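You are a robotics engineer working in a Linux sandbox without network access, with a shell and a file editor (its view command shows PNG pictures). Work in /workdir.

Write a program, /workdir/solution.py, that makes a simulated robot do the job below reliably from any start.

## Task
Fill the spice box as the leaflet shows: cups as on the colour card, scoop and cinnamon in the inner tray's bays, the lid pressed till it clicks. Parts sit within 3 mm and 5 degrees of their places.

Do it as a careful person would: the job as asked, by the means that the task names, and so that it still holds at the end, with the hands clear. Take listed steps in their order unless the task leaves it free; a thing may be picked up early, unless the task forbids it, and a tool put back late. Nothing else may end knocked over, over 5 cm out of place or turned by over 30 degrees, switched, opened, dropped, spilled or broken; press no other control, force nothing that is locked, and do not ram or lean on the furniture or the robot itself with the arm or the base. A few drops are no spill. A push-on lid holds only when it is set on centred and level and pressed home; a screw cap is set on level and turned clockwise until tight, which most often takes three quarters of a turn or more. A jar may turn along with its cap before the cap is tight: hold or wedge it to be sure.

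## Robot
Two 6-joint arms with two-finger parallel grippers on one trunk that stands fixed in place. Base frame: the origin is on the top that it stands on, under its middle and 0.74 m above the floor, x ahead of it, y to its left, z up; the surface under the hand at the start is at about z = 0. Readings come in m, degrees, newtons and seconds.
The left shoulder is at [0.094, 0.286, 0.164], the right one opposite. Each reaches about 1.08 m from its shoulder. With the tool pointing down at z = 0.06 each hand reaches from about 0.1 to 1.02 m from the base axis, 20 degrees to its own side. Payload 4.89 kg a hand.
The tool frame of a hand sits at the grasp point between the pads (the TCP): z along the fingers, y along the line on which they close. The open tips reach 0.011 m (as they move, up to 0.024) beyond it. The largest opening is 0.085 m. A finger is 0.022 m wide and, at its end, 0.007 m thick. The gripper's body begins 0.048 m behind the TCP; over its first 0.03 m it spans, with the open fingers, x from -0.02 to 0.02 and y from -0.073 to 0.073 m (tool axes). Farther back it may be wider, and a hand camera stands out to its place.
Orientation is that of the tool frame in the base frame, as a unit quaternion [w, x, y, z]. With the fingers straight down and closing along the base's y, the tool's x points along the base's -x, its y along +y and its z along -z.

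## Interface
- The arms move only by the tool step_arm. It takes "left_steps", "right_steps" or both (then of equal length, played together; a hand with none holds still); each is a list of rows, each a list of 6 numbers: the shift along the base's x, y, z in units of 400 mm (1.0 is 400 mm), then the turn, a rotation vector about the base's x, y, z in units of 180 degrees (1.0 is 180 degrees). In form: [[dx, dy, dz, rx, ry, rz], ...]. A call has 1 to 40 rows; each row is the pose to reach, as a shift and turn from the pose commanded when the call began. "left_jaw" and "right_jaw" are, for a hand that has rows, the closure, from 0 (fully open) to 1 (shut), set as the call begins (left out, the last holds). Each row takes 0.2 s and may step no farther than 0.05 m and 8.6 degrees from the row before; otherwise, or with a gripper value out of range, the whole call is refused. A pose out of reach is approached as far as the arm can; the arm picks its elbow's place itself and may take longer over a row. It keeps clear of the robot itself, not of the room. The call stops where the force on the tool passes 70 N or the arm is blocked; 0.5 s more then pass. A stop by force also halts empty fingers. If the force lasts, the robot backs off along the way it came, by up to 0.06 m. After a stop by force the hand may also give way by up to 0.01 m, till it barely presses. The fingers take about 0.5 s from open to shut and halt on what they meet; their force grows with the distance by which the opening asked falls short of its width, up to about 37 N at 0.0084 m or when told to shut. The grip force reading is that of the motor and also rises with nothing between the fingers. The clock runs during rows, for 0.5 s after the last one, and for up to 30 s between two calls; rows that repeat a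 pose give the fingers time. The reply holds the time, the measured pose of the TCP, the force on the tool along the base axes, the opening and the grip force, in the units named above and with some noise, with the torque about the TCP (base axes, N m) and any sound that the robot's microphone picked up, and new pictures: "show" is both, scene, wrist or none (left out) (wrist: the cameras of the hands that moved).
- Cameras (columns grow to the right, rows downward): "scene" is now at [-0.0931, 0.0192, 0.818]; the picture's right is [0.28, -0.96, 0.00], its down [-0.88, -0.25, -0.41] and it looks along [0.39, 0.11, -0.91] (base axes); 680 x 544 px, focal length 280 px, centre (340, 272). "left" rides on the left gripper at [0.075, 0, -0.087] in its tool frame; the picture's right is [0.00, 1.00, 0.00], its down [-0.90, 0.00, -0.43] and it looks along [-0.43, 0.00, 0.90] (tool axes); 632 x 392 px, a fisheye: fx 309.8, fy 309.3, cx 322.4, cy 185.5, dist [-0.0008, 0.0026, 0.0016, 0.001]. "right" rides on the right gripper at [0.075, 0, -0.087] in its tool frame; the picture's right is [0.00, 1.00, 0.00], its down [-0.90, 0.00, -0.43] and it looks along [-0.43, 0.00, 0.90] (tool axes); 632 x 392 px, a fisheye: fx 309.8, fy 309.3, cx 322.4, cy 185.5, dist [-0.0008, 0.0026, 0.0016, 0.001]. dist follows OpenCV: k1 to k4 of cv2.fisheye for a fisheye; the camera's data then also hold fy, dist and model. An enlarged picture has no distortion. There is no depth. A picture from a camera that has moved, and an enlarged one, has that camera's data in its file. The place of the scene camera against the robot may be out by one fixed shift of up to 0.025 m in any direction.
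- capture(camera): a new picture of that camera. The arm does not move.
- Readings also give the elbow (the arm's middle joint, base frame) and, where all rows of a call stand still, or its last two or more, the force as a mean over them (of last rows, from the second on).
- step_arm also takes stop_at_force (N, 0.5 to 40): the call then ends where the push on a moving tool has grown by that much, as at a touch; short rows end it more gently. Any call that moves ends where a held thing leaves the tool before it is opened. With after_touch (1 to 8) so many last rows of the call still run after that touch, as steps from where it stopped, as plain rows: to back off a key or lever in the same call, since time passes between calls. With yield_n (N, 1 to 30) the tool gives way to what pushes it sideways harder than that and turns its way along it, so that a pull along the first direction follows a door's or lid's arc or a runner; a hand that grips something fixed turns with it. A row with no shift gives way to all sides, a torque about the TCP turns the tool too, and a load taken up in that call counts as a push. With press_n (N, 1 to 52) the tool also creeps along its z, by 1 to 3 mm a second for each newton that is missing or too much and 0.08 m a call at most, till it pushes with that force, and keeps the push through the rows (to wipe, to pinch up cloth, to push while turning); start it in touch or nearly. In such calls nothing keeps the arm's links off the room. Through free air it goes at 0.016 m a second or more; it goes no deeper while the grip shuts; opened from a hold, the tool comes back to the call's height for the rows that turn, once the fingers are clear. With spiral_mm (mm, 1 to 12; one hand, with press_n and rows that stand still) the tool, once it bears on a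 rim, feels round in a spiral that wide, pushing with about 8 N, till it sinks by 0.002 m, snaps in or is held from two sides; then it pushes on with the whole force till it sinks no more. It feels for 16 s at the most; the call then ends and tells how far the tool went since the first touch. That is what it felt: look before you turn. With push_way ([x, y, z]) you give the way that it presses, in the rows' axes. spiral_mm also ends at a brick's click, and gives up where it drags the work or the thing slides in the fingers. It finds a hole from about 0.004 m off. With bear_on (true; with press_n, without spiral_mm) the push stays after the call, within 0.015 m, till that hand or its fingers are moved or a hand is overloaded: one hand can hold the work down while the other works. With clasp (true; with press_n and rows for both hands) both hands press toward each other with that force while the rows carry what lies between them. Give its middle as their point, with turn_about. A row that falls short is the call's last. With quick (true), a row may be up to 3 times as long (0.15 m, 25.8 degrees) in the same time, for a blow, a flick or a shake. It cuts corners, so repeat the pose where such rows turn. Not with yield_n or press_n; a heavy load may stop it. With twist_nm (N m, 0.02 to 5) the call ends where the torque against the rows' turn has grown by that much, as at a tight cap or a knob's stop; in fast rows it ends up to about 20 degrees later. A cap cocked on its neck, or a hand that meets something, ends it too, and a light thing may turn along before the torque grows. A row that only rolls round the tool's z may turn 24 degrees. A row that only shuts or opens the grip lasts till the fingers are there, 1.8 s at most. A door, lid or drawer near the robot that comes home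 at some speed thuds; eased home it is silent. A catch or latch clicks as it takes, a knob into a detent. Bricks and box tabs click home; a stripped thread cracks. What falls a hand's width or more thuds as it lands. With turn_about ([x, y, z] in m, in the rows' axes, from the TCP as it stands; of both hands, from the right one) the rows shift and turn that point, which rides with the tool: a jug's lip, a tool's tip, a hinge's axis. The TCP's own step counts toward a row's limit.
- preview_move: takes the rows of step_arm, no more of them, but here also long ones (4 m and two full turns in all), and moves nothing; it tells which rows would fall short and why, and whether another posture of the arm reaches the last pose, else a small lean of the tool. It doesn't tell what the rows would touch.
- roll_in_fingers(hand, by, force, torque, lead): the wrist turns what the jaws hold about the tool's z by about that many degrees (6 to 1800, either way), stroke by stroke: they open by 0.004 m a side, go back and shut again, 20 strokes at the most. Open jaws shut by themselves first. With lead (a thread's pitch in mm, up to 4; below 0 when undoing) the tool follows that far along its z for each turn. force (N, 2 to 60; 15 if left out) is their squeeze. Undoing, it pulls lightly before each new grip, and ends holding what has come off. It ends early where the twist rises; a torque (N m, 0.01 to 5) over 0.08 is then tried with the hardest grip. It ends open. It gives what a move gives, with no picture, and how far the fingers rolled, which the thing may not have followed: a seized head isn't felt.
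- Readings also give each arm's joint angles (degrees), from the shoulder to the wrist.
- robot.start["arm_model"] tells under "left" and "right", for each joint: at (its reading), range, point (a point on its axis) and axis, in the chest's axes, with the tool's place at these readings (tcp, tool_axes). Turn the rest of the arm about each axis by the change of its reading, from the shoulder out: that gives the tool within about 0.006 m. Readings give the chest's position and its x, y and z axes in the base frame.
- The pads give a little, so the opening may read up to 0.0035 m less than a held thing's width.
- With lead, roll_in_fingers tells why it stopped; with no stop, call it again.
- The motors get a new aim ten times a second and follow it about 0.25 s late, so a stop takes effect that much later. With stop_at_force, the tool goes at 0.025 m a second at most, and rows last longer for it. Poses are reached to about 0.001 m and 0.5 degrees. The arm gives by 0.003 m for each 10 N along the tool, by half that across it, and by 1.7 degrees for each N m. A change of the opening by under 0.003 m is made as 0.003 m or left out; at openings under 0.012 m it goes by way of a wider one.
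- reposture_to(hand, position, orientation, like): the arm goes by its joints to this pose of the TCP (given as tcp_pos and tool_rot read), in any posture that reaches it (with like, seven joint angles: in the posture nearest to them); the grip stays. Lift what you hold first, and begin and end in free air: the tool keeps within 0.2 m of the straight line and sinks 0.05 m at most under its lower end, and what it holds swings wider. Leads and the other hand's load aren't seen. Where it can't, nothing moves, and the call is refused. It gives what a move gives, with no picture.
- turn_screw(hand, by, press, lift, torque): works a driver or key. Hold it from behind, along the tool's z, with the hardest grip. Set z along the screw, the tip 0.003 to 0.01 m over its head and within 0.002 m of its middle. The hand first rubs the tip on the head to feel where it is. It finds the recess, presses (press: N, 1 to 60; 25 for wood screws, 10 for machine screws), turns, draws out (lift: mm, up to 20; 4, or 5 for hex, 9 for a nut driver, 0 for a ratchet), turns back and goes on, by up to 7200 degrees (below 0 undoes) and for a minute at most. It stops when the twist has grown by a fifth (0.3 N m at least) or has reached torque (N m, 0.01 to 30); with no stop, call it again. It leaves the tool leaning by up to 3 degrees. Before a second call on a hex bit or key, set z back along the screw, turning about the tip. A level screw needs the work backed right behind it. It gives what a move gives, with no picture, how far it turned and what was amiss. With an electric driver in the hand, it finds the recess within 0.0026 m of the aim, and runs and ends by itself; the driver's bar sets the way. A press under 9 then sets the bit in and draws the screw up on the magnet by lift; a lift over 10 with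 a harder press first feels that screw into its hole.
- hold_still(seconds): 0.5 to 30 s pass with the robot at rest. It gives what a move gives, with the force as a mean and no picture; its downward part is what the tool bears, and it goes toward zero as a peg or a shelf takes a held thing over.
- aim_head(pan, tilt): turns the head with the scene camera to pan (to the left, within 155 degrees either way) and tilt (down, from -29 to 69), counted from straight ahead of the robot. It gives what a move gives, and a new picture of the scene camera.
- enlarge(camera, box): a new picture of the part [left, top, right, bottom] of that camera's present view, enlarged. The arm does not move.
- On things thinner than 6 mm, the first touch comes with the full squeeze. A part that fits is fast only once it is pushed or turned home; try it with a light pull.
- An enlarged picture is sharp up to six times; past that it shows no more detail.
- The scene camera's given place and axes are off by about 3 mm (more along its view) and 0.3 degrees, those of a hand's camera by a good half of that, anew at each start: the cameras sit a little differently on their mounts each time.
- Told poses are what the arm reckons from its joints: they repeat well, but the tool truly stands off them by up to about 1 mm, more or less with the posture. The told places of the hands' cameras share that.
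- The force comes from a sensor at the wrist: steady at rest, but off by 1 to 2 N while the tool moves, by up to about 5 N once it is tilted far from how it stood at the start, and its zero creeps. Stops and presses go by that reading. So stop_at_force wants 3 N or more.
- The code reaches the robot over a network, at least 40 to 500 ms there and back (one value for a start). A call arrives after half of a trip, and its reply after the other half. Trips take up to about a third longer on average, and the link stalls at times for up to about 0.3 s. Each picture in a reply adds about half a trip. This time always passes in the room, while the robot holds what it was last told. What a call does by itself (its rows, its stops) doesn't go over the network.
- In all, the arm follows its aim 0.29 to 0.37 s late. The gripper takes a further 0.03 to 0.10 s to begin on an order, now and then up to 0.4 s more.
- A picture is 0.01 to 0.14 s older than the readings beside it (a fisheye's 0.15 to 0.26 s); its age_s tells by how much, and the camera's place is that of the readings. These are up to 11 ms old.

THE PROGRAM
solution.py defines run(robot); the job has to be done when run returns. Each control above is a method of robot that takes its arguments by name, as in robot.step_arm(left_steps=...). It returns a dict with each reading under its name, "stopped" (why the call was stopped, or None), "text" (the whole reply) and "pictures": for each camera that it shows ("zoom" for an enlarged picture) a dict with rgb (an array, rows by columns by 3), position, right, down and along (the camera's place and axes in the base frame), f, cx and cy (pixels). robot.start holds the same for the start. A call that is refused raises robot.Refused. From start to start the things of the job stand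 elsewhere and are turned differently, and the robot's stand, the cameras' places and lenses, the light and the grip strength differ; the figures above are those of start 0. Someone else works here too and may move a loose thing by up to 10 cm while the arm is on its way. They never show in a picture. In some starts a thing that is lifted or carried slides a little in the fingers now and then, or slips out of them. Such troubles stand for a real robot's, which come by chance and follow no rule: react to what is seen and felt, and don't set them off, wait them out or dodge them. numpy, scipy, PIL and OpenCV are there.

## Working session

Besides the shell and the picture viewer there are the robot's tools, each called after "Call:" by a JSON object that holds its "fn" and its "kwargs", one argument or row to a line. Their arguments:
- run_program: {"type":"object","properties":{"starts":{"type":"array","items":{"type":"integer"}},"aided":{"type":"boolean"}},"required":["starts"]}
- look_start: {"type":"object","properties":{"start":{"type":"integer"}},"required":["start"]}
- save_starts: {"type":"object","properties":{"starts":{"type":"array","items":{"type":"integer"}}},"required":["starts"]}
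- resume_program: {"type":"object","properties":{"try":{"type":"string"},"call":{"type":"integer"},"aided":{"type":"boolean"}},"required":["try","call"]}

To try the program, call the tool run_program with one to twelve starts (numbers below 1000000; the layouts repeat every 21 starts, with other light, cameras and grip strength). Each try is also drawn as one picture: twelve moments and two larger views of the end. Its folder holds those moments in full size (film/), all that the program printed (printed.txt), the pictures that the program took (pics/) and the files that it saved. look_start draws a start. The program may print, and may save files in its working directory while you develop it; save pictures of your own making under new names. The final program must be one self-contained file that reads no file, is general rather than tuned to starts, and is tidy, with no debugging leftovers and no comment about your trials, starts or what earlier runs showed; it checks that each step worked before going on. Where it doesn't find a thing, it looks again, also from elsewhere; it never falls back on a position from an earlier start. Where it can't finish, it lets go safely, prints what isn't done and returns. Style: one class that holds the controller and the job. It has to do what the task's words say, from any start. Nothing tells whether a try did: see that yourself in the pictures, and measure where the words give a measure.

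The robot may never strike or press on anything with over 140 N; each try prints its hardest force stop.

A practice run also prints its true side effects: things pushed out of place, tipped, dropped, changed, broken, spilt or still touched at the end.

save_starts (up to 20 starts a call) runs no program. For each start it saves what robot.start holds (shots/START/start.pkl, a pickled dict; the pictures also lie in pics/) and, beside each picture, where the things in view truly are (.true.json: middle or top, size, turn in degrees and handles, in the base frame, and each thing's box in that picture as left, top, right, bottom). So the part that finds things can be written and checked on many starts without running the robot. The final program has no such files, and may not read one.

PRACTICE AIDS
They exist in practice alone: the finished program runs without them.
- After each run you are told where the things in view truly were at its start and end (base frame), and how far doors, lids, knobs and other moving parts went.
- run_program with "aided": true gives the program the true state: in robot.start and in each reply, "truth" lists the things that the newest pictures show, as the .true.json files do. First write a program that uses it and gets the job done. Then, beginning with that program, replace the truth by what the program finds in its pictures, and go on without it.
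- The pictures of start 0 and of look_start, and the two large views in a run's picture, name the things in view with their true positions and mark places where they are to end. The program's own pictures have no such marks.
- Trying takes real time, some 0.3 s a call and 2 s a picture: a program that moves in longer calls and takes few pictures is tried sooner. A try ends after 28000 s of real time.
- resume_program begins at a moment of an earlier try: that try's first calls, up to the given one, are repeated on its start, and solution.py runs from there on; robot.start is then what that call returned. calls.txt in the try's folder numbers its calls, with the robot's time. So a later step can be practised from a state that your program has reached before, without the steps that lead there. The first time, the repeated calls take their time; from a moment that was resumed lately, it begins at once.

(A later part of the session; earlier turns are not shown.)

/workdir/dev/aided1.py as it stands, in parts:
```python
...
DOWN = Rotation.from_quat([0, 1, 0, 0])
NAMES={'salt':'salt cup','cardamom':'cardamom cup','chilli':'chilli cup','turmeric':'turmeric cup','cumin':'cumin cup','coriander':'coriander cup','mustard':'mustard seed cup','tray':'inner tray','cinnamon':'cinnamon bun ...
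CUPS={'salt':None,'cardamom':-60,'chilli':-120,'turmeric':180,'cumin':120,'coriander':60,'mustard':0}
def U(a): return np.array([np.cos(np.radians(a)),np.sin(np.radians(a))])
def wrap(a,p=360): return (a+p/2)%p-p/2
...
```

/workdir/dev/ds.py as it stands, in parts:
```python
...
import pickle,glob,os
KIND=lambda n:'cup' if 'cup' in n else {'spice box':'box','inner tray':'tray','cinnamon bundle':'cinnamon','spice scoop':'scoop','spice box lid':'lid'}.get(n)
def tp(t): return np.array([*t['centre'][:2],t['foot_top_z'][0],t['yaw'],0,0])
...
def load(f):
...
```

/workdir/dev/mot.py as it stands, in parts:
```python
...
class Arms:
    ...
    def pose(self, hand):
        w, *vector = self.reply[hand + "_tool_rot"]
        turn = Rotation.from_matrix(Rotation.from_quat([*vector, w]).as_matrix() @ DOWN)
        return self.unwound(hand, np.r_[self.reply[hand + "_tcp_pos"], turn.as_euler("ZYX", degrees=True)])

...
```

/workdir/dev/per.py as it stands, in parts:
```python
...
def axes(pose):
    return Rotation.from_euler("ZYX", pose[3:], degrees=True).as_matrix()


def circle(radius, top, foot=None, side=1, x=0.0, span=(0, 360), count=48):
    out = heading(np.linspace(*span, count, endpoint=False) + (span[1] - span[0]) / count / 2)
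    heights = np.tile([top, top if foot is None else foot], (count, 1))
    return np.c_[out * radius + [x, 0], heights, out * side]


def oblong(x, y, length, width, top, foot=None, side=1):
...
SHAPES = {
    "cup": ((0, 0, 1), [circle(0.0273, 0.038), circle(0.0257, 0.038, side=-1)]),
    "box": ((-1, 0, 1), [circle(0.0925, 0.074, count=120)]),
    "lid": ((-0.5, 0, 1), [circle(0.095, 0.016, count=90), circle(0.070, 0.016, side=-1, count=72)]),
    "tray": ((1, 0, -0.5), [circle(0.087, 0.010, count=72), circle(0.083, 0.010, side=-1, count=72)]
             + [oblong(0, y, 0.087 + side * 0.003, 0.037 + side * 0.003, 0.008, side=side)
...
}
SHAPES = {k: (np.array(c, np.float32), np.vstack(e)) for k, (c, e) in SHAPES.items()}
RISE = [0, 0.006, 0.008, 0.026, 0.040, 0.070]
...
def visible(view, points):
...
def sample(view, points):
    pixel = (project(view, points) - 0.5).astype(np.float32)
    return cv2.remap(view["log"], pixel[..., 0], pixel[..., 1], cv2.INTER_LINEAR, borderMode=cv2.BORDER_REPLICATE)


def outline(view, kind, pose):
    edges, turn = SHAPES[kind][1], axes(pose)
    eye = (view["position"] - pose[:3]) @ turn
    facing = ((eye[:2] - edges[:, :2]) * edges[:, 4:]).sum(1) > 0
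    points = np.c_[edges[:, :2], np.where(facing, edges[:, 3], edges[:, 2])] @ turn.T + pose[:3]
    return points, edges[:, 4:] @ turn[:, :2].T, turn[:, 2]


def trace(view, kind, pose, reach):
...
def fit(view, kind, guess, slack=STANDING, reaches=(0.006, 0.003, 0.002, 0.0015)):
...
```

View /tmp/m1.png

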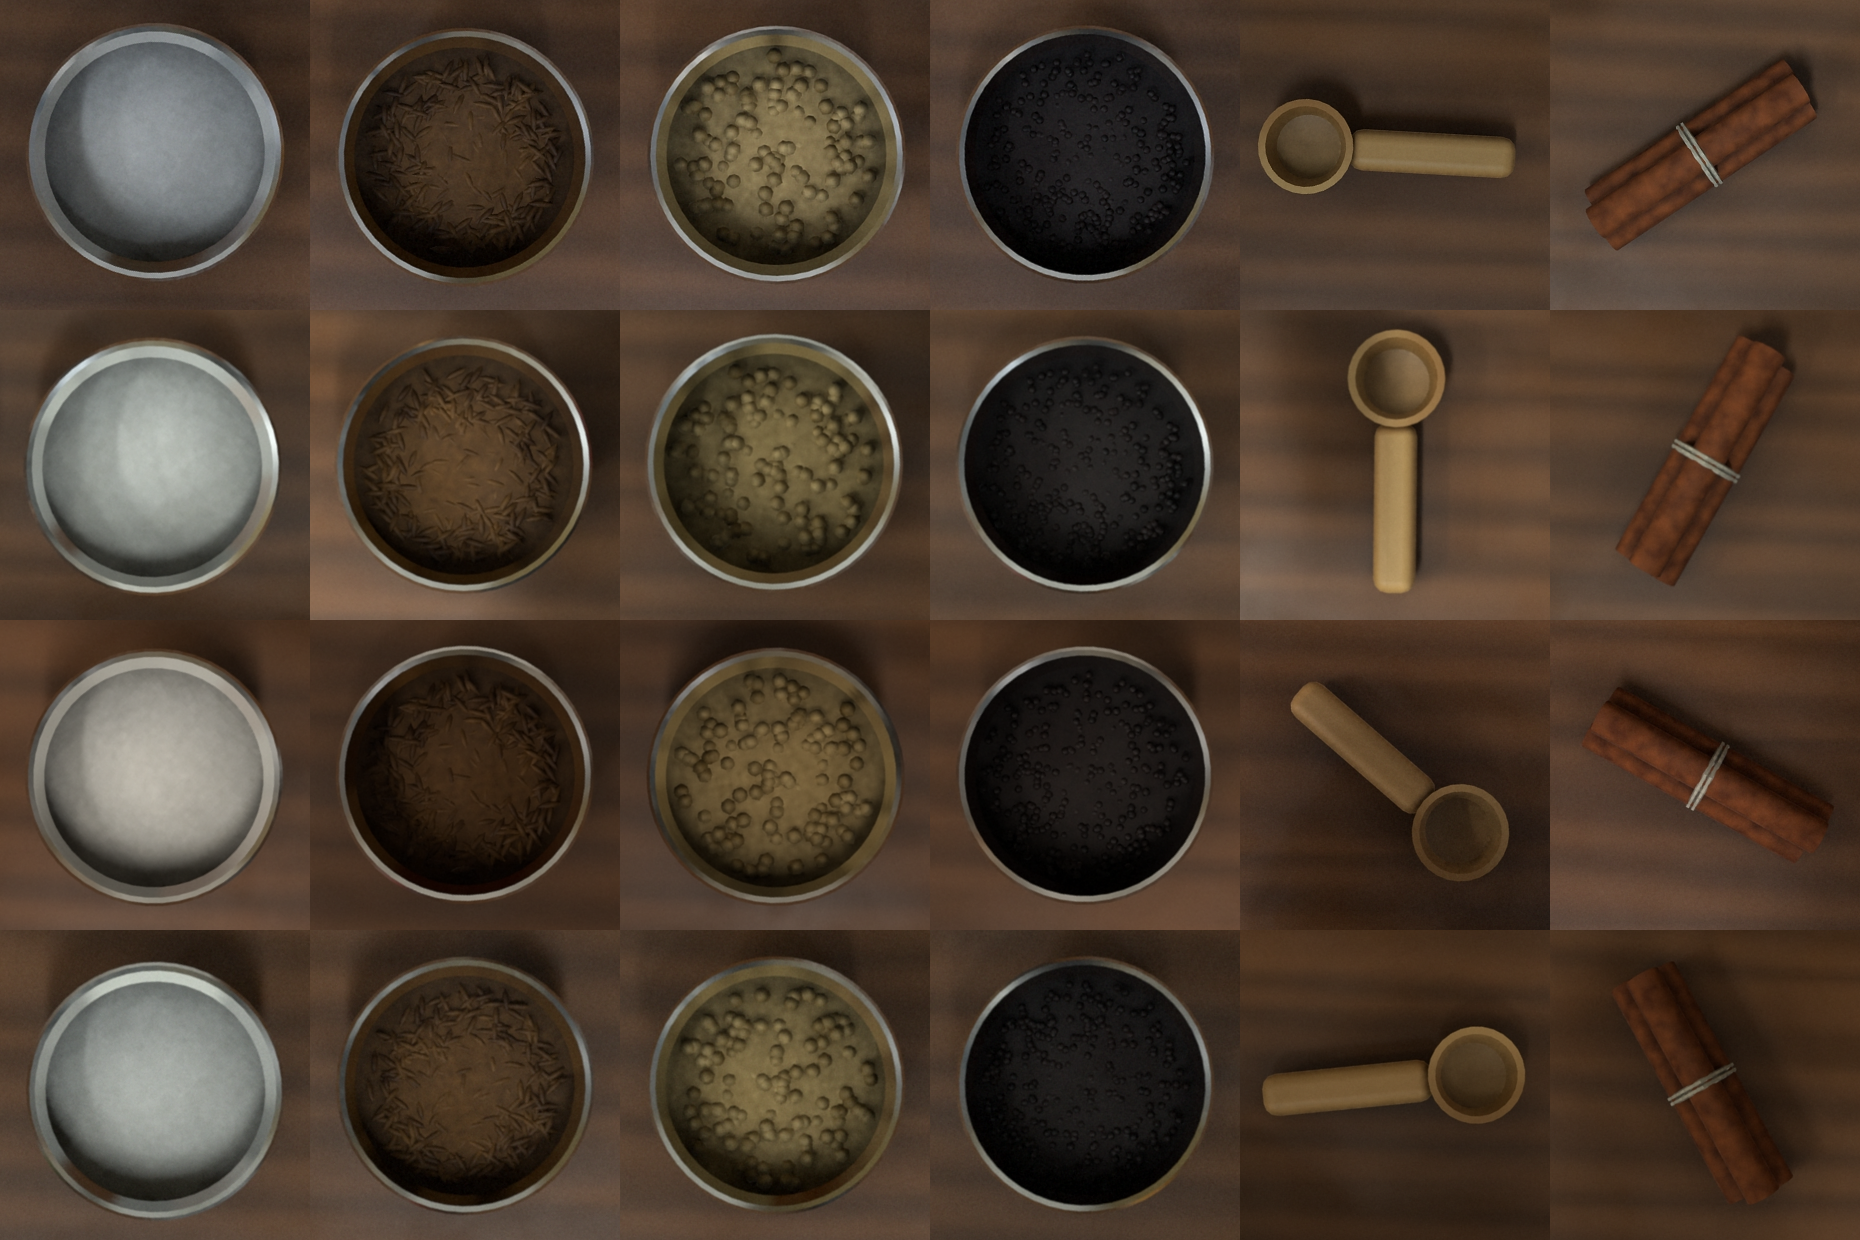

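```bash
cd /workdir && python - <<'E'
import re
s=open('dev/per.py').read()
s=s.replace('''    "cup": ((0, 0, 1), [circle(0.0273, 0.038), circle(0.0257, 0.038, side=-1)]),''','''    "cup": ((0, 0, 1), [circle(0.0277, 0.038), circle(0.0262, 0.038, side=-1)]),
    "salt": ((0, 0, 1), [circle(0.0277, 0.038), circle(0.0262, 0.038, 0.024, side=-1)]),''').replace('circle(0.0925','circle(0.0918')
s=s.replace("SHAPES = {k: (np.array","GROUPS = {k: [len(x) for x in e] for k, (c, e) in SHAPES.items()}\nSHAPES = {k: (np.array")
open('dev/per.py','w').write(s)
s=open('dev/ds.py').read().replace("KIND=lambda n:'cup'","KIND=lambda n:'salt' if 'salt' in n else 'cup'"); open('dev/ds.py','w').write(s)
E
cat > /tmp/t4.py <<'E'
import sys; sys.path.insert(0,'dev')
from ds import *
import per
R={}
for f in sorted(glob.glob('runs/014*/data.pkl')):
    D,T=load(f)
    for d in D:
        n=d['tag'].replace('_z','')
        if n in T and d['c']:
            k=KIND(n); p,q,res=fit(d['v'],k,tp(T[n])); 
            P,m,r,w,s=trace(d['v'],k,p,.002); P0,N,_=outline(d['v'],k,p); seen=visible(d['v'],P0)
            off=-r/(m*N[seen]).sum(1); g=np.repeat(np.arange(len(GROUPS[k])),GROUPS[k])[seen]
            if k in('cinnamon','scoop'): g=np.where(g==0,np.round(SHAPES[k][1][seen,4]).astype(int)+1,3)
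            R.setdefault(k+('_z' if '_z' in d['tag'] else ''),[]).append([[np.median(off[g==i])*1e3,np.median(s[g==i])] for i in np.unique(g)]+[[q,0]])
for k in sorted(R):
    a=np.array(R[k]); print(k.ljust(11),'off',a[:,:,0].mean(0).round(2),'sd',a[:,:,0].std(0).round(2),'str',a[:,:-1,1].mean(0).round(2),a[:,:-1,1].min(0).round(2))
E
python /tmp/t4.py
```

```text
cinnamon    off [0.33 0.   0.27 0.86] sd [1.   0.   0.25 0.01] str [0.06 0.09 0.08] [0.05 0.08 0.06]
cinnamon_z  off [0.07 0.   0.33 0.89] sd [0.81 0.   0.34 0.02] str [0.07 0.17 0.16] [0.01 0.15 0.13]
cup         off [0.15 0.55 0.86] sd [0.14 0.16 0.1 ] str [0.35 0.7 ] [0.12 0.29]
cup_z       off [-0.17  0.17  0.98] sd [0.09 0.07 0.03] str [0.57 1.04] [0.36 0.27]
lid         off [-0.47 -0.27  0.79] sd [0.25 0.09 0.05] str [0.29 0.15] [0.25 0.13]
lid_z       off [-0.47 -0.47  0.65] sd [0.09 0.09 0.01] str [0.46 0.26] [0.43 0.22]
salt        off [-0.    0.45  0.84] sd [0.14 0.09 0.01] str [0.45 0.12] [0.35 0.09]
salt_z      off [-0.2   0.55  0.92] sd [0.14 0.09 0.05] str [0.61 0.33] [0.53 0.29]
scoop       off [-1.5  -0.47  0.13  0.2   0.77] sd [0.16 0.09 0.12 0.   0.08] str [0.07 0.23 0.17 0.24] [0.07 0.15 0.11 0.21]
scoop_z     off [-1.   -0.73 -0.17  0.03  0.72] sd [0.08 0.26 0.05 0.05 0.03] str [0.19 0.26 0.21 0.3 ] [0.18 0.24 0.16 0.29]
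tray        off [1.   0.33 0.33 0.47 0.47 0.47 0.83] sd [0.   0.09 0.09 0.09 0.09 0.09 0.02] str [0.16 0.21 0.2  0.2  0.21 0.21] [0.14 0.19 0.18 0.18 0.2  0.2 ]
tray_z      off [0.67 0.53 0.23 0.2  0.27 0.23 0.9 ] sd [0.09 0.09 0.05 0.   0.05 0.05 0.01] str [0.29 0.26 0.34 0.34 0.36 0.35] [0.27 0.26 0.32 0.31 0.33 0.35]
```

```bash
cd /workdir && python - <<'E'
s=open('dev/per.py').read()
a=s.index('SHAPES = {\n'); b=s.index('GROUPS =')
s=s[:a]+'''SHAPES = {
    "cup": ((0, 0, 1), [circle(0.0277, 0.038), circle(0.0259, 0.038, side=-1)]),
    "salt": ((0, 0, 1), [circle(0.0275, 0.038), circle(0.0257, 0.038, 0.024, side=-1)]),
    "box": ((-1, 0, 1), [circle(0.0918, 0.074, count=120)]),
    "lid": ((-0.5, 0, 1), [circle(0.0945, 0.016, count=90), circle(0.0704, 0.016, side=-1, count=72)]),
    "tray": ((1, 0, -0.5), [circle(0.0877, 0.010, count=72), circle(0.0825, 0.010, side=-1, count=72)]
             + [oblong(0, y, 0.087 + side * 0.0036, 0.037 + side * 0.0036, 0.008, side=side)
                for y in (-0.0422, 0.0422) for side in (-1, 1)]),
    "cinnamon": ((1, -1, 0), [oblong(0, 0, 0.072, 0.020, 0.007, 0.004)[8:], oblong(0, 0, 0.072, 0.020, 0.012, 0.004)[:8],
                              oblong(0, 0, 0.003, 0.011, 0.018, side=-1)[:8]]),
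    "scoop": ((-0.5, 1, 0), [np.delete(oblong(0.0135, 0, 0.047, 0.0122, 0.011, 0.003), range(4, 8), 0),
                             circle(0.0136, 0.014, 0.0, x=-0.0235, span=(40, 320), count=20)]),
}
'''+s[b:]
s+='''

CELL = 0.002


def search(view, kind, floor, centre, half, count):
    """Likely poses of one kind of thing standing at the height of floor, best first."""
    channel, edges = SHAPES[kind]
    marks = np.arange(-half, half, CELL / 2)
    grid = np.stack(np.broadcast_arrays(centre[0] + marks[:, None], centre[1] + marks, floor + np.median(edges[:, 2])), -1)
    flat = cv2.GaussianBlur(sample(view, grid) @ channel, (0, 0), 1.2)[::2, ::2]
    grid = grid[::2, ::2]
    seen = visible(view, grid).astype(np.float32)
    slope = np.array(np.gradient(flat))
    slope *= seen / (np.hypot(*slope) + 0.02)
    size = int(np.hypot(*edges[:, :2].T).max() / CELL) + 4
    best, yaws = np.full(flat.shape, -1.0), np.zeros(flat.shape)
    for yaw in YAWS[kind]:
        turn = axes([0, 0, 0, yaw, 0, 0])[:2, :2]
        cells = edges[:, :2] @ turn.T / CELL
        blobs = np.exp(-(np.arange(-size, size + 1) - cells[..., None]) ** 2 / 1.5)
        stencil = np.einsum("ni,nj,nk->kij", blobs[:, 0], blobs[:, 1], -edges[:, 4:] @ turn.T, optimize=True).astype(np.float32)
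        weight = np.hypot(*stencil)
        score = sum(cv2.filter2D(s, -1, k, borderType=cv2.BORDER_CONSTANT) for s, k in zip(slope, stencil))
        score /= np.maximum(cv2.filter2D(seen, -1, weight, borderType=cv2.BORDER_CONSTANT), 0.7 * weight.sum())
        yaws[score > best] = yaw
        best = np.maximum(best, score)
    peaks = np.argwhere(best == ndimage.maximum_filter(best, 21))
    peaks = sorted(map(tuple, peaks), key=lambda peak: -best[peak])[:count]
    return [(best[peak], np.array([*grid[peak][:2], floor, yaws[peak], 0, 0])) for peak in peaks]


YAWS = {"cup": [0], "salt": [0], "box": [0], "lid": [0], "tray": range(0, 180, 6), "cinnamon": range(0, 180, 6), "scoop": range(0, 360, 8)}
'''
open('dev/per.py','w').write(s)
E
cat > /tmp/t5.py <<'E'
import sys,time; sys.path.insert(0,'dev')
from ds import *
R={}; t0=time.time()
for f in sorted(glob.glob('runs/014*/data.pkl')):
    D,T=load(f)
    for i,d in enumerate(D):
        if d['tag']!='survey': continue
        v=d.get('v0',d['v']); c=v['position'][:2]
        for k in SHAPES:
            tr={n:tp(t) for n,t in T.items() if KIND(n)==k}
            C=search(v,k,0,c,.3,9 if k=='cup' else 3); hit=set()
            for s,p in C:
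                n=[n for n,t in tr.items() if np.hypot(*(t-p)[:2])<.012]
                if not n and k in('cup','salt') and any(np.hypot(*(tp(t)-p)[:2])<.012 for m,t in T.items() if 'cup' in m): continue
                p2,q,res=fit(v,k,p); hit|=set(n)
                R.setdefault(k,[]).append((bool(n),s,q,f[5:16],i,p[:2].round(2),np.hypot(*(p[:2]-c)).round(2)))
            for n,t in tr.items():
                if n not in hit and visible(v,outline(v,k,t)[0]).mean()>.8 and np.abs(t[:2]-c).max()<.26: print('miss',f,i,n,np.hypot(*(t[:2]-c)).round(2))
print(time.time()-t0)
for k,r in R.items():
    print(k,'TRUE ',' '.join('%.2f/%.2f@%.2f'%(x[1],x[2],x[6]) for x in sorted([x for x in r if x[0]],key=lambda x:x[1])[:14]),'median',np.median([x[1:3] for x in r if x[0]],0).round(2))
    print(k,'FALSE',' '.join('%.2f/%.2f%s'%(x[1],x[2],x[5]) for x in sorted([x for x in r if not x[0]],key=lambda x:-x[1])[:8]))
E
python /tmp/t5.py
```

```text
miss runs/014_start1/data.pkl 14 salt cup 0.18
miss runs/014_start1/data.pkl 15 salt cup 0.11
miss runs/014_start1/data.pkl 16 salt cup 0.25
miss runs/014_start15/data.pkl 18 salt cup 0.15
miss runs/014_start8/data.pkl 18 salt cup 0.27
miss runs/014_start8/data.pkl 19 salt cup 0.11
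miss runs/014_start8/data.pkl 20 salt cup 0.15
miss runs/014_start9/data.pkl 2 salt cup 0.17
miss runs/014_start9/data.pkl 19 salt cup 0.08
55.68189191818237
cup TRUE  0.22/0.46@0.32 0.24/0.59@0.09 0.24/0.43@0.40 0.26/0.50@0.24 0.27/0.50@0.23 0.29/0.56@0.24 0.29/0.53@0.27 0.32/0.53@0.23 0.38/0.46@0.05 0.39/0.42@0.17 0.41/0.43@0.08 0.43/0.51@0.20 0.44/0.51@0.19 0.44/0.57@0.07 median [0.59 0.48]
cup FALSE 0.39/0.24[-0.16 -0.06] 0.38/0.33[-0.15 -0.06] 0.37/0.31[-0.16 -0.06] 0.36/0.17[-0.15 -0.05] 0.32/0.14[0.59 0.03] 0.30/0.22[0.55 0.4 ] 0.30/0.25[0.53 0.36] 0.29/0.16[0.55 0.4 ]
salt TRUE   median nan
salt FALSE 0.40/0.25[-0.15 -0.06] 0.36/0.24[-0.15 -0.05] 0.32/0.13[0.59 0.03] 0.29/0.38[-0.04  0.1 ] 0.28/0.18[-0.13  0.03] 0.27/0.22[0.51 0.28] 0.27/0.20[ 0.59 -0.26] 0.26/0.31[ 0.45 -0.36]
box TRUE  0.29/0.57@0.23 0.37/0.38@0.36 0.49/0.88@0.22 0.52/0.87@0.19 0.59/0.52@0.27 0.64/0.69@0.19 0.69/0.35@0.18 0.71/0.68@0.15 0.75/0.59@0.22 0.79/0.64@0.22 0.80/0.47@0.03 0.81/0.94@0.14 0.81/0.59@0.22 0.84/0.94@0.11 median [0.7  0.62]
box FALSE 0.40/0.41[ 0.44 -0.17] 0.38/0.53[0.24 0.16] 0.37/0.31[ 0.44 -0.02] 0.36/0.28[ 0.43 -0.17] 0.36/0.36[ 0.45 -0.1 ] 0.35/0.26[0.41 0.02] 0.35/0.39[ 0.37 -0.13] 0.34/0.13[0.41 0.  ]
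lid TRUE  0.14/0.42@0.29 0.26/0.42@0.26 0.35/0.73@0.27 0.38/0.43@0.22 0.55/0.56@0.24 0.76/0.42@0.17 0.79/0.57@0.07 0.79/0.58@0.07 0.79/0.62@0.09 0.81/0.59@0.10 median [0.66 0.56]
lid FALSE 0.32/0.27[0.16 0.2 ] 0.27/0.17[0.22 0.18] 0.27/0.23[ 0.19 -0.2 ] 0.25/0.14[ 0.64 -0.26] 0.24/0.08[0.26 0.17] 0.23/0.11[0.18 0.03] 0.23/0.17[ 0.22 -0.11] 0.23/0.14[ 0.19 -0.01]
tray TRUE  0.44/0.92@0.22 0.45/0.68@0.27 0.47/0.61@0.27 0.52/0.48@0.34 0.54/0.80@0.33 0.64/0.56@0.19 0.68/0.40@0.33 0.69/0.61@0.31 0.71/0.77@0.16 0.73/0.62@0.11 0.74/0.85@0.25 0.77/0.67@0.08 0.79/0.90@0.10 0.80/0.80@0.06 median [0.69 0.67]
tray FALSE 0.31/0.30[ 0.11 -0.31] 0.29/0.32[ 0.22 -0.13] 0.28/0.37[ 0.28 -0.13] 0.26/0.26[ 0.14 -0.04] 0.25/0.36[ 0.18 -0.18] 0.25/0.44[ 0.18 -0.29] 0.25/0.21[ 0.2  -0.01] 0.25/0.19[ 0.18 -0.18]
cinnamon TRUE  0.46/0.43@0.32 0.49/0.69@0.27 0.52/0.57@0.17 0.59/0.65@0.13 0.62/0.50@0.02 0.62/0.69@0.18 0.64/0.72@0.10 0.70/0.46@0.14 median [0.61 0.61]
cinnamon FALSE 0.57/0.41[ 0.61 -0.28] 0.51/0.35[0.53 0.01] 0.50/0.35[0.24 0.09] 0.50/0.36[ 0.53 -0.14] 0.50/0.30[ 0.61 -0.23] 0.50/0.22[0.53 0.02] 0.49/0.28[ 0.67 -0.27] 0.49/0.24[ 0.2  -0.11]
scoop TRUE  0.49/0.95@0.20 0.56/0.86@0.22 0.57/0.74@0.17 0.65/0.67@0.13 0.65/0.43@0.15 0.70/0.61@0.16 0.70/0.74@0.29 median [0.65 0.74]
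scoop FALSE 0.62/0.35[0.52 0.32] 0.61/0.33[0.55 0.36] 0.59/0.32[ 0.54 -0.09] 0.58/0.30[0.24 0.21] 0.57/0.33[ 0.57 -0.06] 0.56/0.22[ 0.65 -0.18] 0.56/0.31[0.52 0.49] 0.55/0.24[ 0.2  -0.03]
numpy/_core/fromnumeric.py:3860: RuntimeWarning: Mean of empty slice.
  return _methods._mean(a, axis=axis, dtype=dtype,
numpy/_core/_methods.py:144: RuntimeWarning: invalid value encountered in scalar divide
  ret = ret.dtype.type(ret / rcount)
```

```bash
cd /workdir && cat > /tmp/t6.py <<'E'
import sys,time; sys.path.insert(0,'dev')
from ds import *
MIX=np.array([[1,-1,0],[0,1,-1],[0,1,0]]).T
INS={'cup':np.vstack([circle(r,.034,count=16)[:,:3] for r in(.004,.009,.014,.018)]),'box':np.vstack([circle(r,.074)[:,:3] for r in(.03,.06,.08)]),'lid':circle(.083,.016)[:,:3],'tray':circle(.085,.01)[:,:3],
 'cinnamon':np.array([[x,y,.014] for x in np.linspace(-.028,.028,14) for y in(-.004,0,.004)]),'scoop':np.array([[x,y,.012] for x in np.linspace(-.005,.03,14) for y in(-.002,.002)])}
INS['salt']=INS['cup']; R={}
for f in sorted(glob.glob('runs/014*/data.pkl')):
    D,T=load(f)
    for i,d in enumerate(D):
        if '_z' in d['tag']: continue
        v=d['v']; g=np.arange(-.25,.25,.005); c=v['position']
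        G=np.stack(np.broadcast_arrays(c[0]+g[:,None],c[1]+g,0),-1); col=sample(v,G)[visible(v,G)]@MIX
        wood=col[(col[:,0]>.12)&(col[:,0]<.6)&(col[:,1]>0.03)&(col[:,1]<.5)]; w=np.median(wood,0)
        R.setdefault('wood',[]).append(w); R.setdefault('woodsd',[]).append((np.percentile(wood,84,0)-np.percentile(wood,16,0))/2); R.setdefault('woodfrac',[]).append([len(wood)/len(col)]*3)
        for n,t in T.items():
            k=KIND(n)
            if not k: continue
            p=tp(t); P=INS[k]@axes(p).T+p[:3]
            if visible(v,P).mean()>.9 and np.hypot(*(p-np.r_[c,0,0,0])[:2])<.75*c[2]:
                if k in('tray','scoop','cinnamon'): p=fit(v,k,p)[0]; P=INS[k]@axes(p).T+p[:3]
                R.setdefault(n,[]).append(np.median(sample(v,P[None])[0]@MIX,0)-w)
for n,a in R.items():
    a=np.array(a); print(n.ljust(18),len(a),'med',np.median(a,0).round(2),'min',a.min(0).round(2),'max',a.max(0).round(2))
E
python /tmp/t6.py
```

```text
wood               93 med [0.26 0.26 4.31] min [0.22 0.17 4.  ] max [0.32 0.33 4.57]
woodsd             93 med [0.06 0.09 0.24] min [0.04 0.06 0.16] max [0.08 0.12 0.43]
woodfrac           93 med [0.76 0.76 0.76] min [0.49 0.49 0.49] max [0.96 0.96 0.96]
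cinnamon bundle    11 med [ 0.2   0.12 -0.15] min [ 0.19  0.11 -0.3 ] max [ 0.22  0.15 -0.04]
inner tray         8 med [0.17 0.19 0.21] min [0.12 0.09 0.12] max [0.19 0.24 0.31]
chilli cup         16 med [ 0.74 -0.09 -0.65] min [ 0.71 -0.11 -0.91] max [ 0.79 -0.05 -0.53]
spice scoop        7 med [-0.08  0.1   0.58] min [-0.09  0.07  0.37] max [-0.04  0.15  0.7 ]
spice box lid      8 med [-0.28 -0.23  0.58] min [-0.3  -0.27  0.48] max [-0.27 -0.22  0.63]
spice box          29 med [-0.29 -0.23  0.38] min [-0.31 -0.27  0.27] max [-0.25 -0.19  0.83]
turmeric cup       15 med [0.06 1.06 0.36] min [0.05 0.99 0.03] max [0.07 1.1  0.56]
cardamom cup       14 med [-0.42  0.34  0.15] min [-0.43  0.32 -0.  ] max [-0.39  0.39  0.25]
mustard seed cup   20 med [-0.2  -0.23 -0.7 ] min [-0.22 -0.25 -1.04] max [-0.16 -0.17 -0.6 ]
coriander cup      18 med [-0.13  0.12  0.26] min [-0.14  0.09  0.07] max [-0.1   0.16  0.39]
cumin cup          20 med [-0.    0.1  -0.27] min [-0.01  0.08 -0.6 ] max [0.02 0.13 0.03]
salt cup           26 med [-0.28 -0.22  0.77] min [-0.29 -0.24  0.47] max [-0.25 -0.17  0.96]
```

```bash
cd /workdir && python - <<'E'
s=open('dev/per.py').read()
s=s[:s.index('CELL = 0.002')]+'''CELL = 0.002
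TINT = np.array([[1, 0, 0], [-1, 1, 1], [0, -1, 0]], np.float32)
SPREAD = np.array([0.07, 0.10, 0.40], np.float32)
COLOURS = {"box": (-0.29, -0.23, 0.45), "salt": (-0.28, -0.22, 0.75), "cardamom": (-0.42, 0.34, 0.15),
           "chilli": (0.74, -0.09, -0.65), "turmeric": (0.06, 1.06, 0.35), "cumin": (0.0, 0.10, -0.30),
           "coriander": (-0.13, 0.12, 0.25), "mustard": (-0.20, -0.23, -0.75), "tray": (0.17, 0.19, 0.20),
           "cinnamon": (0.20, 0.12, -0.15), "scoop": (-0.08, 0.10, 0.55), "lid": (-0.28, -0.23, 0.58)}
CUPS = {"salt": None, "cardamom": -60, "chilli": -120, "turmeric": 180, "cumin": 120, "coriander": 60, "mustard": 0}
YAWS = {"tray": range(0, 180, 6), "cinnamon": range(0, 180, 6), "scoop": range(0, 360, 8)}


def kind_of(name):
    return "cup" if name in CUPS and name != "salt" else name


def plane(centre, half, height, cell):
    marks = np.arange(-half, half, cell)
    return np.stack(np.broadcast_arrays(centre[0] + marks[:, None], centre[1] + marks, height), -1)


def wood(view):
    grid = plane(view["position"], 0.25, 0, 0.005)
    tints = sample(view, grid)[visible(view, grid)] @ TINT
    return np.median(tints[(tints[:, 0] > 0.12) & (tints[:, 0] < 0.5)], 0)


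def search(view, name, floor, centre, half, count):
    """Likely poses of one thing standing at the height of floor, best first."""
    edges = circle(0.0262, 0.038) if name in CUPS else SHAPES[name][1]
    grid = plane(centre, half, floor + np.median(edges[:, 2]), CELL / 2)
    tints = cv2.GaussianBlur(sample(view, grid), (0, 0), 1.2)[::2, ::2] @ TINT - wood(view)
    unlike = np.linalg.norm((tints - COLOURS[name]) / SPREAD, axis=-1).astype(np.float32)
    grid = grid[::2, ::2]
    seen = visible(view, grid).astype(np.float32)
    slope = np.array(np.gradient(unlike))
    slope *= seen / (np.hypot(*slope) + 0.25)
    size = int(np.hypot(*edges[:, :2].T).max() / CELL) + 4
    best, yaws = np.full(seen.shape, -1.0), np.zeros(seen.shape)
    for yaw in YAWS.get(name, [0]):
        turn = axes([0, 0, 0, yaw, 0, 0])[:2, :2]
        blobs = np.exp(-(np.arange(-size, size + 1) - (edges[:, :2] @ turn.T / CELL)[..., None]) ** 2 / 1.5)
        stencil = np.einsum("ni,nj,nk->kij", blobs[:, 0], blobs[:, 1], edges[:, 4:] @ turn.T, optimize=True).astype(np.float32)
        weight = np.hypot(*stencil)
        score = sum(cv2.filter2D(s, -1, k, borderType=cv2.BORDER_CONSTANT) for s, k in zip(slope, stencil))
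        score /= np.maximum(cv2.filter2D(seen, -1, weight, borderType=cv2.BORDER_CONSTANT), 0.7 * weight.sum())
        yaws[score > best] = yaw
        best = np.maximum(best, score)
    peaks = np.argwhere(best == ndimage.maximum_filter(best, 21))
    peaks = sorted(map(tuple, peaks), key=lambda peak: -best[peak])[:count]
    return [(best[peak], np.array([*grid[peak][:2], floor, yaws[peak], 0, 0])) for peak in peaks]


PATCH = {"cup": np.vstack([circle(r, .034, count=16) for r in (.008, .016)]), "box": np.vstack([circle(r, .074) for r in (.03, .06, .08)]),
         "lid": circle(.083, .016), "tray": circle(.085, .01), "cinnamon": oblong(0, 0, .055, .008, .014), "scoop": oblong(.0135, 0, .036, .004, .012)}
PATCH["salt"] = PATCH["cup"]


def colour_miss(view, name, pose):
    points = PATCH[kind_of(name)][:, :3] @ axes(pose).T + pose[:3]
    tints = sample(view, points[None])[0][visible(view, points)] @ TINT - wood(view)
    return np.median(np.linalg.norm((tints - COLOURS[name]) / SPREAD, axis=1)) if len(tints) else np.inf
'''
open('dev/per.py','w').write(s)
s=open('dev/ds.py').read()+'''
NAMES={'salt':'salt cup','cardamom':'cardamom cup','chilli':'chilli cup','turmeric':'turmeric cup','cumin':'cumin cup','coriander':'coriander cup','mustard':'mustard seed cup','tray':'inner tray','cinnamon':'cinnamon bundle','scoop':'spice scoop','lid':'spice box lid','box':'spice box'}
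'''
open('dev/ds.py','w').write(s)
E
cat > /tmp/t5.py <<'E'
import sys,time; sys.path.insert(0,'dev')
from ds import *
R={}; t0=time.time()
for f in sorted(glob.glob('runs/014*/data.pkl')):
    D,T=load(f)
    for i,d in enumerate(D):
        if '_z' in d['tag'] or d['tag']=='cal' or (i%4 and d['tag']!='survey'): continue
        v=d.get('v0',d['v']); c=v['position'][:2]; H=v['position'][2]
        for n in COLOURS:
            k=kind_of(n); t=tp(T[NAMES[n]]); hit=0
            for s,p in search(v,n,0,c,.8*H,3):
                ok=np.hypot(*(t-p)[:2])<.012; hit|=ok
                p2,q,res=fit(v,k,p)
                R.setdefault(n,[]).append((ok,s,q,colour_miss(v,n,p2),p[:2].round(2),np.hypot(*(p[:2]-c)).round(2)))
            if not hit and visible(v,outline(v,k,t)[0]).mean()>.8 and np.abs(t[:2]-c).max()<.7*H: print('miss',f,i,n,np.hypot(*(t[:2]-c)).round(2))
print(time.time()-t0)
for k,r in R.items():
    print(k,'TRUE ',' '.join('%.2f/%.2f/%.1f@%.2f'%(*x[1:4],x[5]) for x in sorted([x for x in r if x[0]],key=lambda x:x[1])[:7]),'median',np.median([x[1:4] for x in r if x[0]],0).round(2),'maxcol %.1f'%max(x[3] for x in r if x[0]))
    print('    FALSE',' '.join('%.2f/%.2f/%.1f%s'%x[1:5] for x in sorted([x for x in r if not x[0] and x[3]<2],key=lambda x:-x[1])[:5]))
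E
python /tmp/t5.py
```

```text
miss runs/014_start1/data.pkl 13 cumin 0.14
miss runs/014_start8/data.pkl 19 cumin 0.15
miss runs/014_start9/data.pkl 20 cumin 0.1
80.24594831466675
box TRUE  0.44/0.56/1.0@0.27 0.46/0.88/0.5@0.22 0.50/0.87/0.6@0.19 0.55/0.59/0.9@0.21 0.57/0.39/1.0@0.18 0.60/0.69/0.5@0.19 0.60/0.65/0.9@0.21 median [0.6  0.66 0.8 ] maxcol 1.3
    FALSE 0.40/0.39/1.3[ 0.44 -0.17] 0.37/0.53/0.7[0.24 0.16] 0.32/0.23/1.2[ 0.42 -0.19] 0.31/0.39/1.8[ 0.37 -0.13] 0.31/0.21/1.5[0.41 0.01]
salt TRUE  0.44/0.45/1.2@0.29 0.45/0.47/0.9@0.23 0.55/0.42/0.4@0.18 0.60/0.42/0.5@0.11 0.60/0.36/0.4@0.11 0.64/0.35/0.2@0.30 0.65/0.27/0.3@0.08 median [0.64 0.36 0.41] maxcol 1.2
    FALSE 0.49/0.20/0.2[ 0.55 -0.14] 0.46/0.28/1.5[ 0.19 -0.09] 0.44/0.18/0.6[ 0.59 -0.27] 0.43/0.12/0.5[ 0.55 -0.28] 0.42/0.07/0.5[ 0.55 -0.24]
cardamom TRUE  0.32/0.56/inf@0.23 0.40/0.50/1.2@0.27 0.53/0.54/0.9@0.20 0.70/0.53/0.7@0.23 0.74/0.53/0.8@0.21 0.82/0.59/0.6@0.09 0.82/0.48/0.4@0.07 median [0.82 0.5  0.72] maxcol inf
    FALSE 0.39/0.09/1.3[ 0.68 -0.3 ]
chilli TRUE  0.43/0.45/0.7@0.19 0.56/0.50/0.8@0.21 0.72/0.46/1.1@0.26 0.75/0.72/0.6@0.22 0.75/0.44/0.9@0.27 0.80/0.48/0.7@0.11 0.80/0.50/0.6@0.18 median [0.75 0.48 0.69] maxcol 1.1
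    FALSE 0.56/0.33/1.5[ 0.6  -0.25] 0.55/0.26/1.5[ 0.63 -0.3 ] 0.41/0.29/1.4[ 0.64 -0.23] 0.34/0.23/1.5[ 0.65 -0.16]
turmeric TRUE  0.35/0.46/1.2@0.42 0.41/0.49/1.2@0.22 0.71/0.41/0.9@0.20 0.77/0.48/0.5@0.19 0.79/0.49/0.7@0.09 0.80/0.39/0.5@0.10 0.82/0.40/0.7@0.04 median [0.78 0.47 0.7 ] maxcol 1.2
    FALSE 0.50/0.27/1.3[ 0.56 -0.18] 0.49/0.28/1.2[ 0.56 -0.04] 0.47/0.30/1.4[ 0.58 -0.2 ] 0.38/0.31/1.0[ 0.6  -0.15] 0.35/0.36/1.1[ 0.63 -0.17]
cumin TRUE  0.31/0.61/0.5@0.10 0.31/0.46/0.4@0.13 0.32/0.49/0.5@0.17 0.40/0.43/0.5@0.34 0.41/0.44/1.1@0.36 0.44/0.46/0.6@0.28 0.51/0.42/0.6@0.17 median [0.4  0.46 0.52] maxcol 1.1
    FALSE 0.46/0.30/1.3[0.6  0.03] 0.43/0.19/1.3[ 0.09 -0.01] 0.38/0.22/1.6[ 0.08 -0.02] 0.37/0.23/1.4[0.17 0.11] 0.36/0.23/0.7[ 0.55 -0.14]
coriander TRUE  0.42/0.62/0.6@0.24 0.47/0.43/0.3@0.15 0.47/0.36/0.8@0.33 0.48/0.49/0.4@0.05 0.48/0.69/0.4@0.05 0.48/0.42/0.7@0.32 0.50/0.46/0.7@0.05 median [0.49 0.48 0.52] maxcol 0.8
    FALSE 0.33/0.13/2.0[-0.18 -0.1 ]
mustard TRUE  0.28/0.46/inf@0.31 0.49/0.60/0.9@0.22 0.52/0.67/0.6@0.15 0.54/0.40/0.5@0.31 0.54/0.40/0.6@0.10 0.55/0.36/0.7@0.22 0.56/0.44/0.7@0.16 median [0.55 0.45 0.64] maxcol inf
    FALSE 0.34/0.40/1.5[-0.03  0.  ] 0.33/0.27/1.5[-0.02 -0.02] 0.30/0.22/1.4[-0.02 -0.01] 0.30/0.39/1.9[-0.03  0.  ] 0.29/0.25/1.1[-0.03 -0.01]
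tray TRUE  0.36/0.64/0.5@0.27 0.38/0.60/0.9@0.27 0.42/0.92/1.6@0.22 0.53/0.49/4.0@0.34 0.55/0.79/4.1@0.33 0.63/0.60/1.6@0.31 0.63/0.78/3.7@0.16 median [0.63 0.64 1.54] maxcol 4.1
    FALSE 
cinnamon TRUE  0.45/0.43/0.7@0.32 0.48/0.69/0.5@0.27 0.51/0.52/0.7@0.17 0.56/0.72/0.6@0.10 0.60/0.52/0.5@0.02 0.60/0.65/0.9@0.13 0.70/0.70/0.7@0.18 median [0.58 0.58 0.65] maxcol 0.9
    FALSE 0.51/0.24/2.0[ 0.19 -0.06] 0.45/0.30/1.8[ 0.5  -0.07] 0.40/0.35/2.0[0.61 0.52]
scoop TRUE  0.41/0.95/1.0@0.20 0.42/0.95/0.6@0.22 0.47/0.71/0.4@0.17 0.50/0.74/0.9@0.29 0.54/0.43/0.4@0.14 0.57/0.59/0.4@0.16 0.59/0.67/0.4@0.13 median [0.5  0.71 0.41] maxcol 1.0
    FALSE 0.48/0.17/2.0[-0.08  0.12] 0.45/0.21/2.0[-0.08  0.12] 0.41/0.07/1.8[ 0.14 -0.13] 0.40/0.24/1.7[-0.1  -0.01] 0.37/0.28/1.9[-0.1  -0.01]
lid TRUE  0.14/0.40/0.4@0.29 0.20/0.42/1.7@0.26 0.27/0.73/0.2@0.27 0.33/0.60/0.7@0.22 0.44/0.56/0.3@0.24 0.55/0.59/0.5@0.10 0.63/0.62/0.4@0.09 median [0.49 0.57 0.4 ] maxcol 1.7
    FALSE 0.22/0.17/1.1[0.22 0.18] 0.21/0.13/1.1[ 0.65 -0.26] 0.20/0.11/1.0[0.13 0.22] 0.20/0.13/0.9[ 0.23 -0.02] 0.19/0.08/1.0[0.27 0.16]
```

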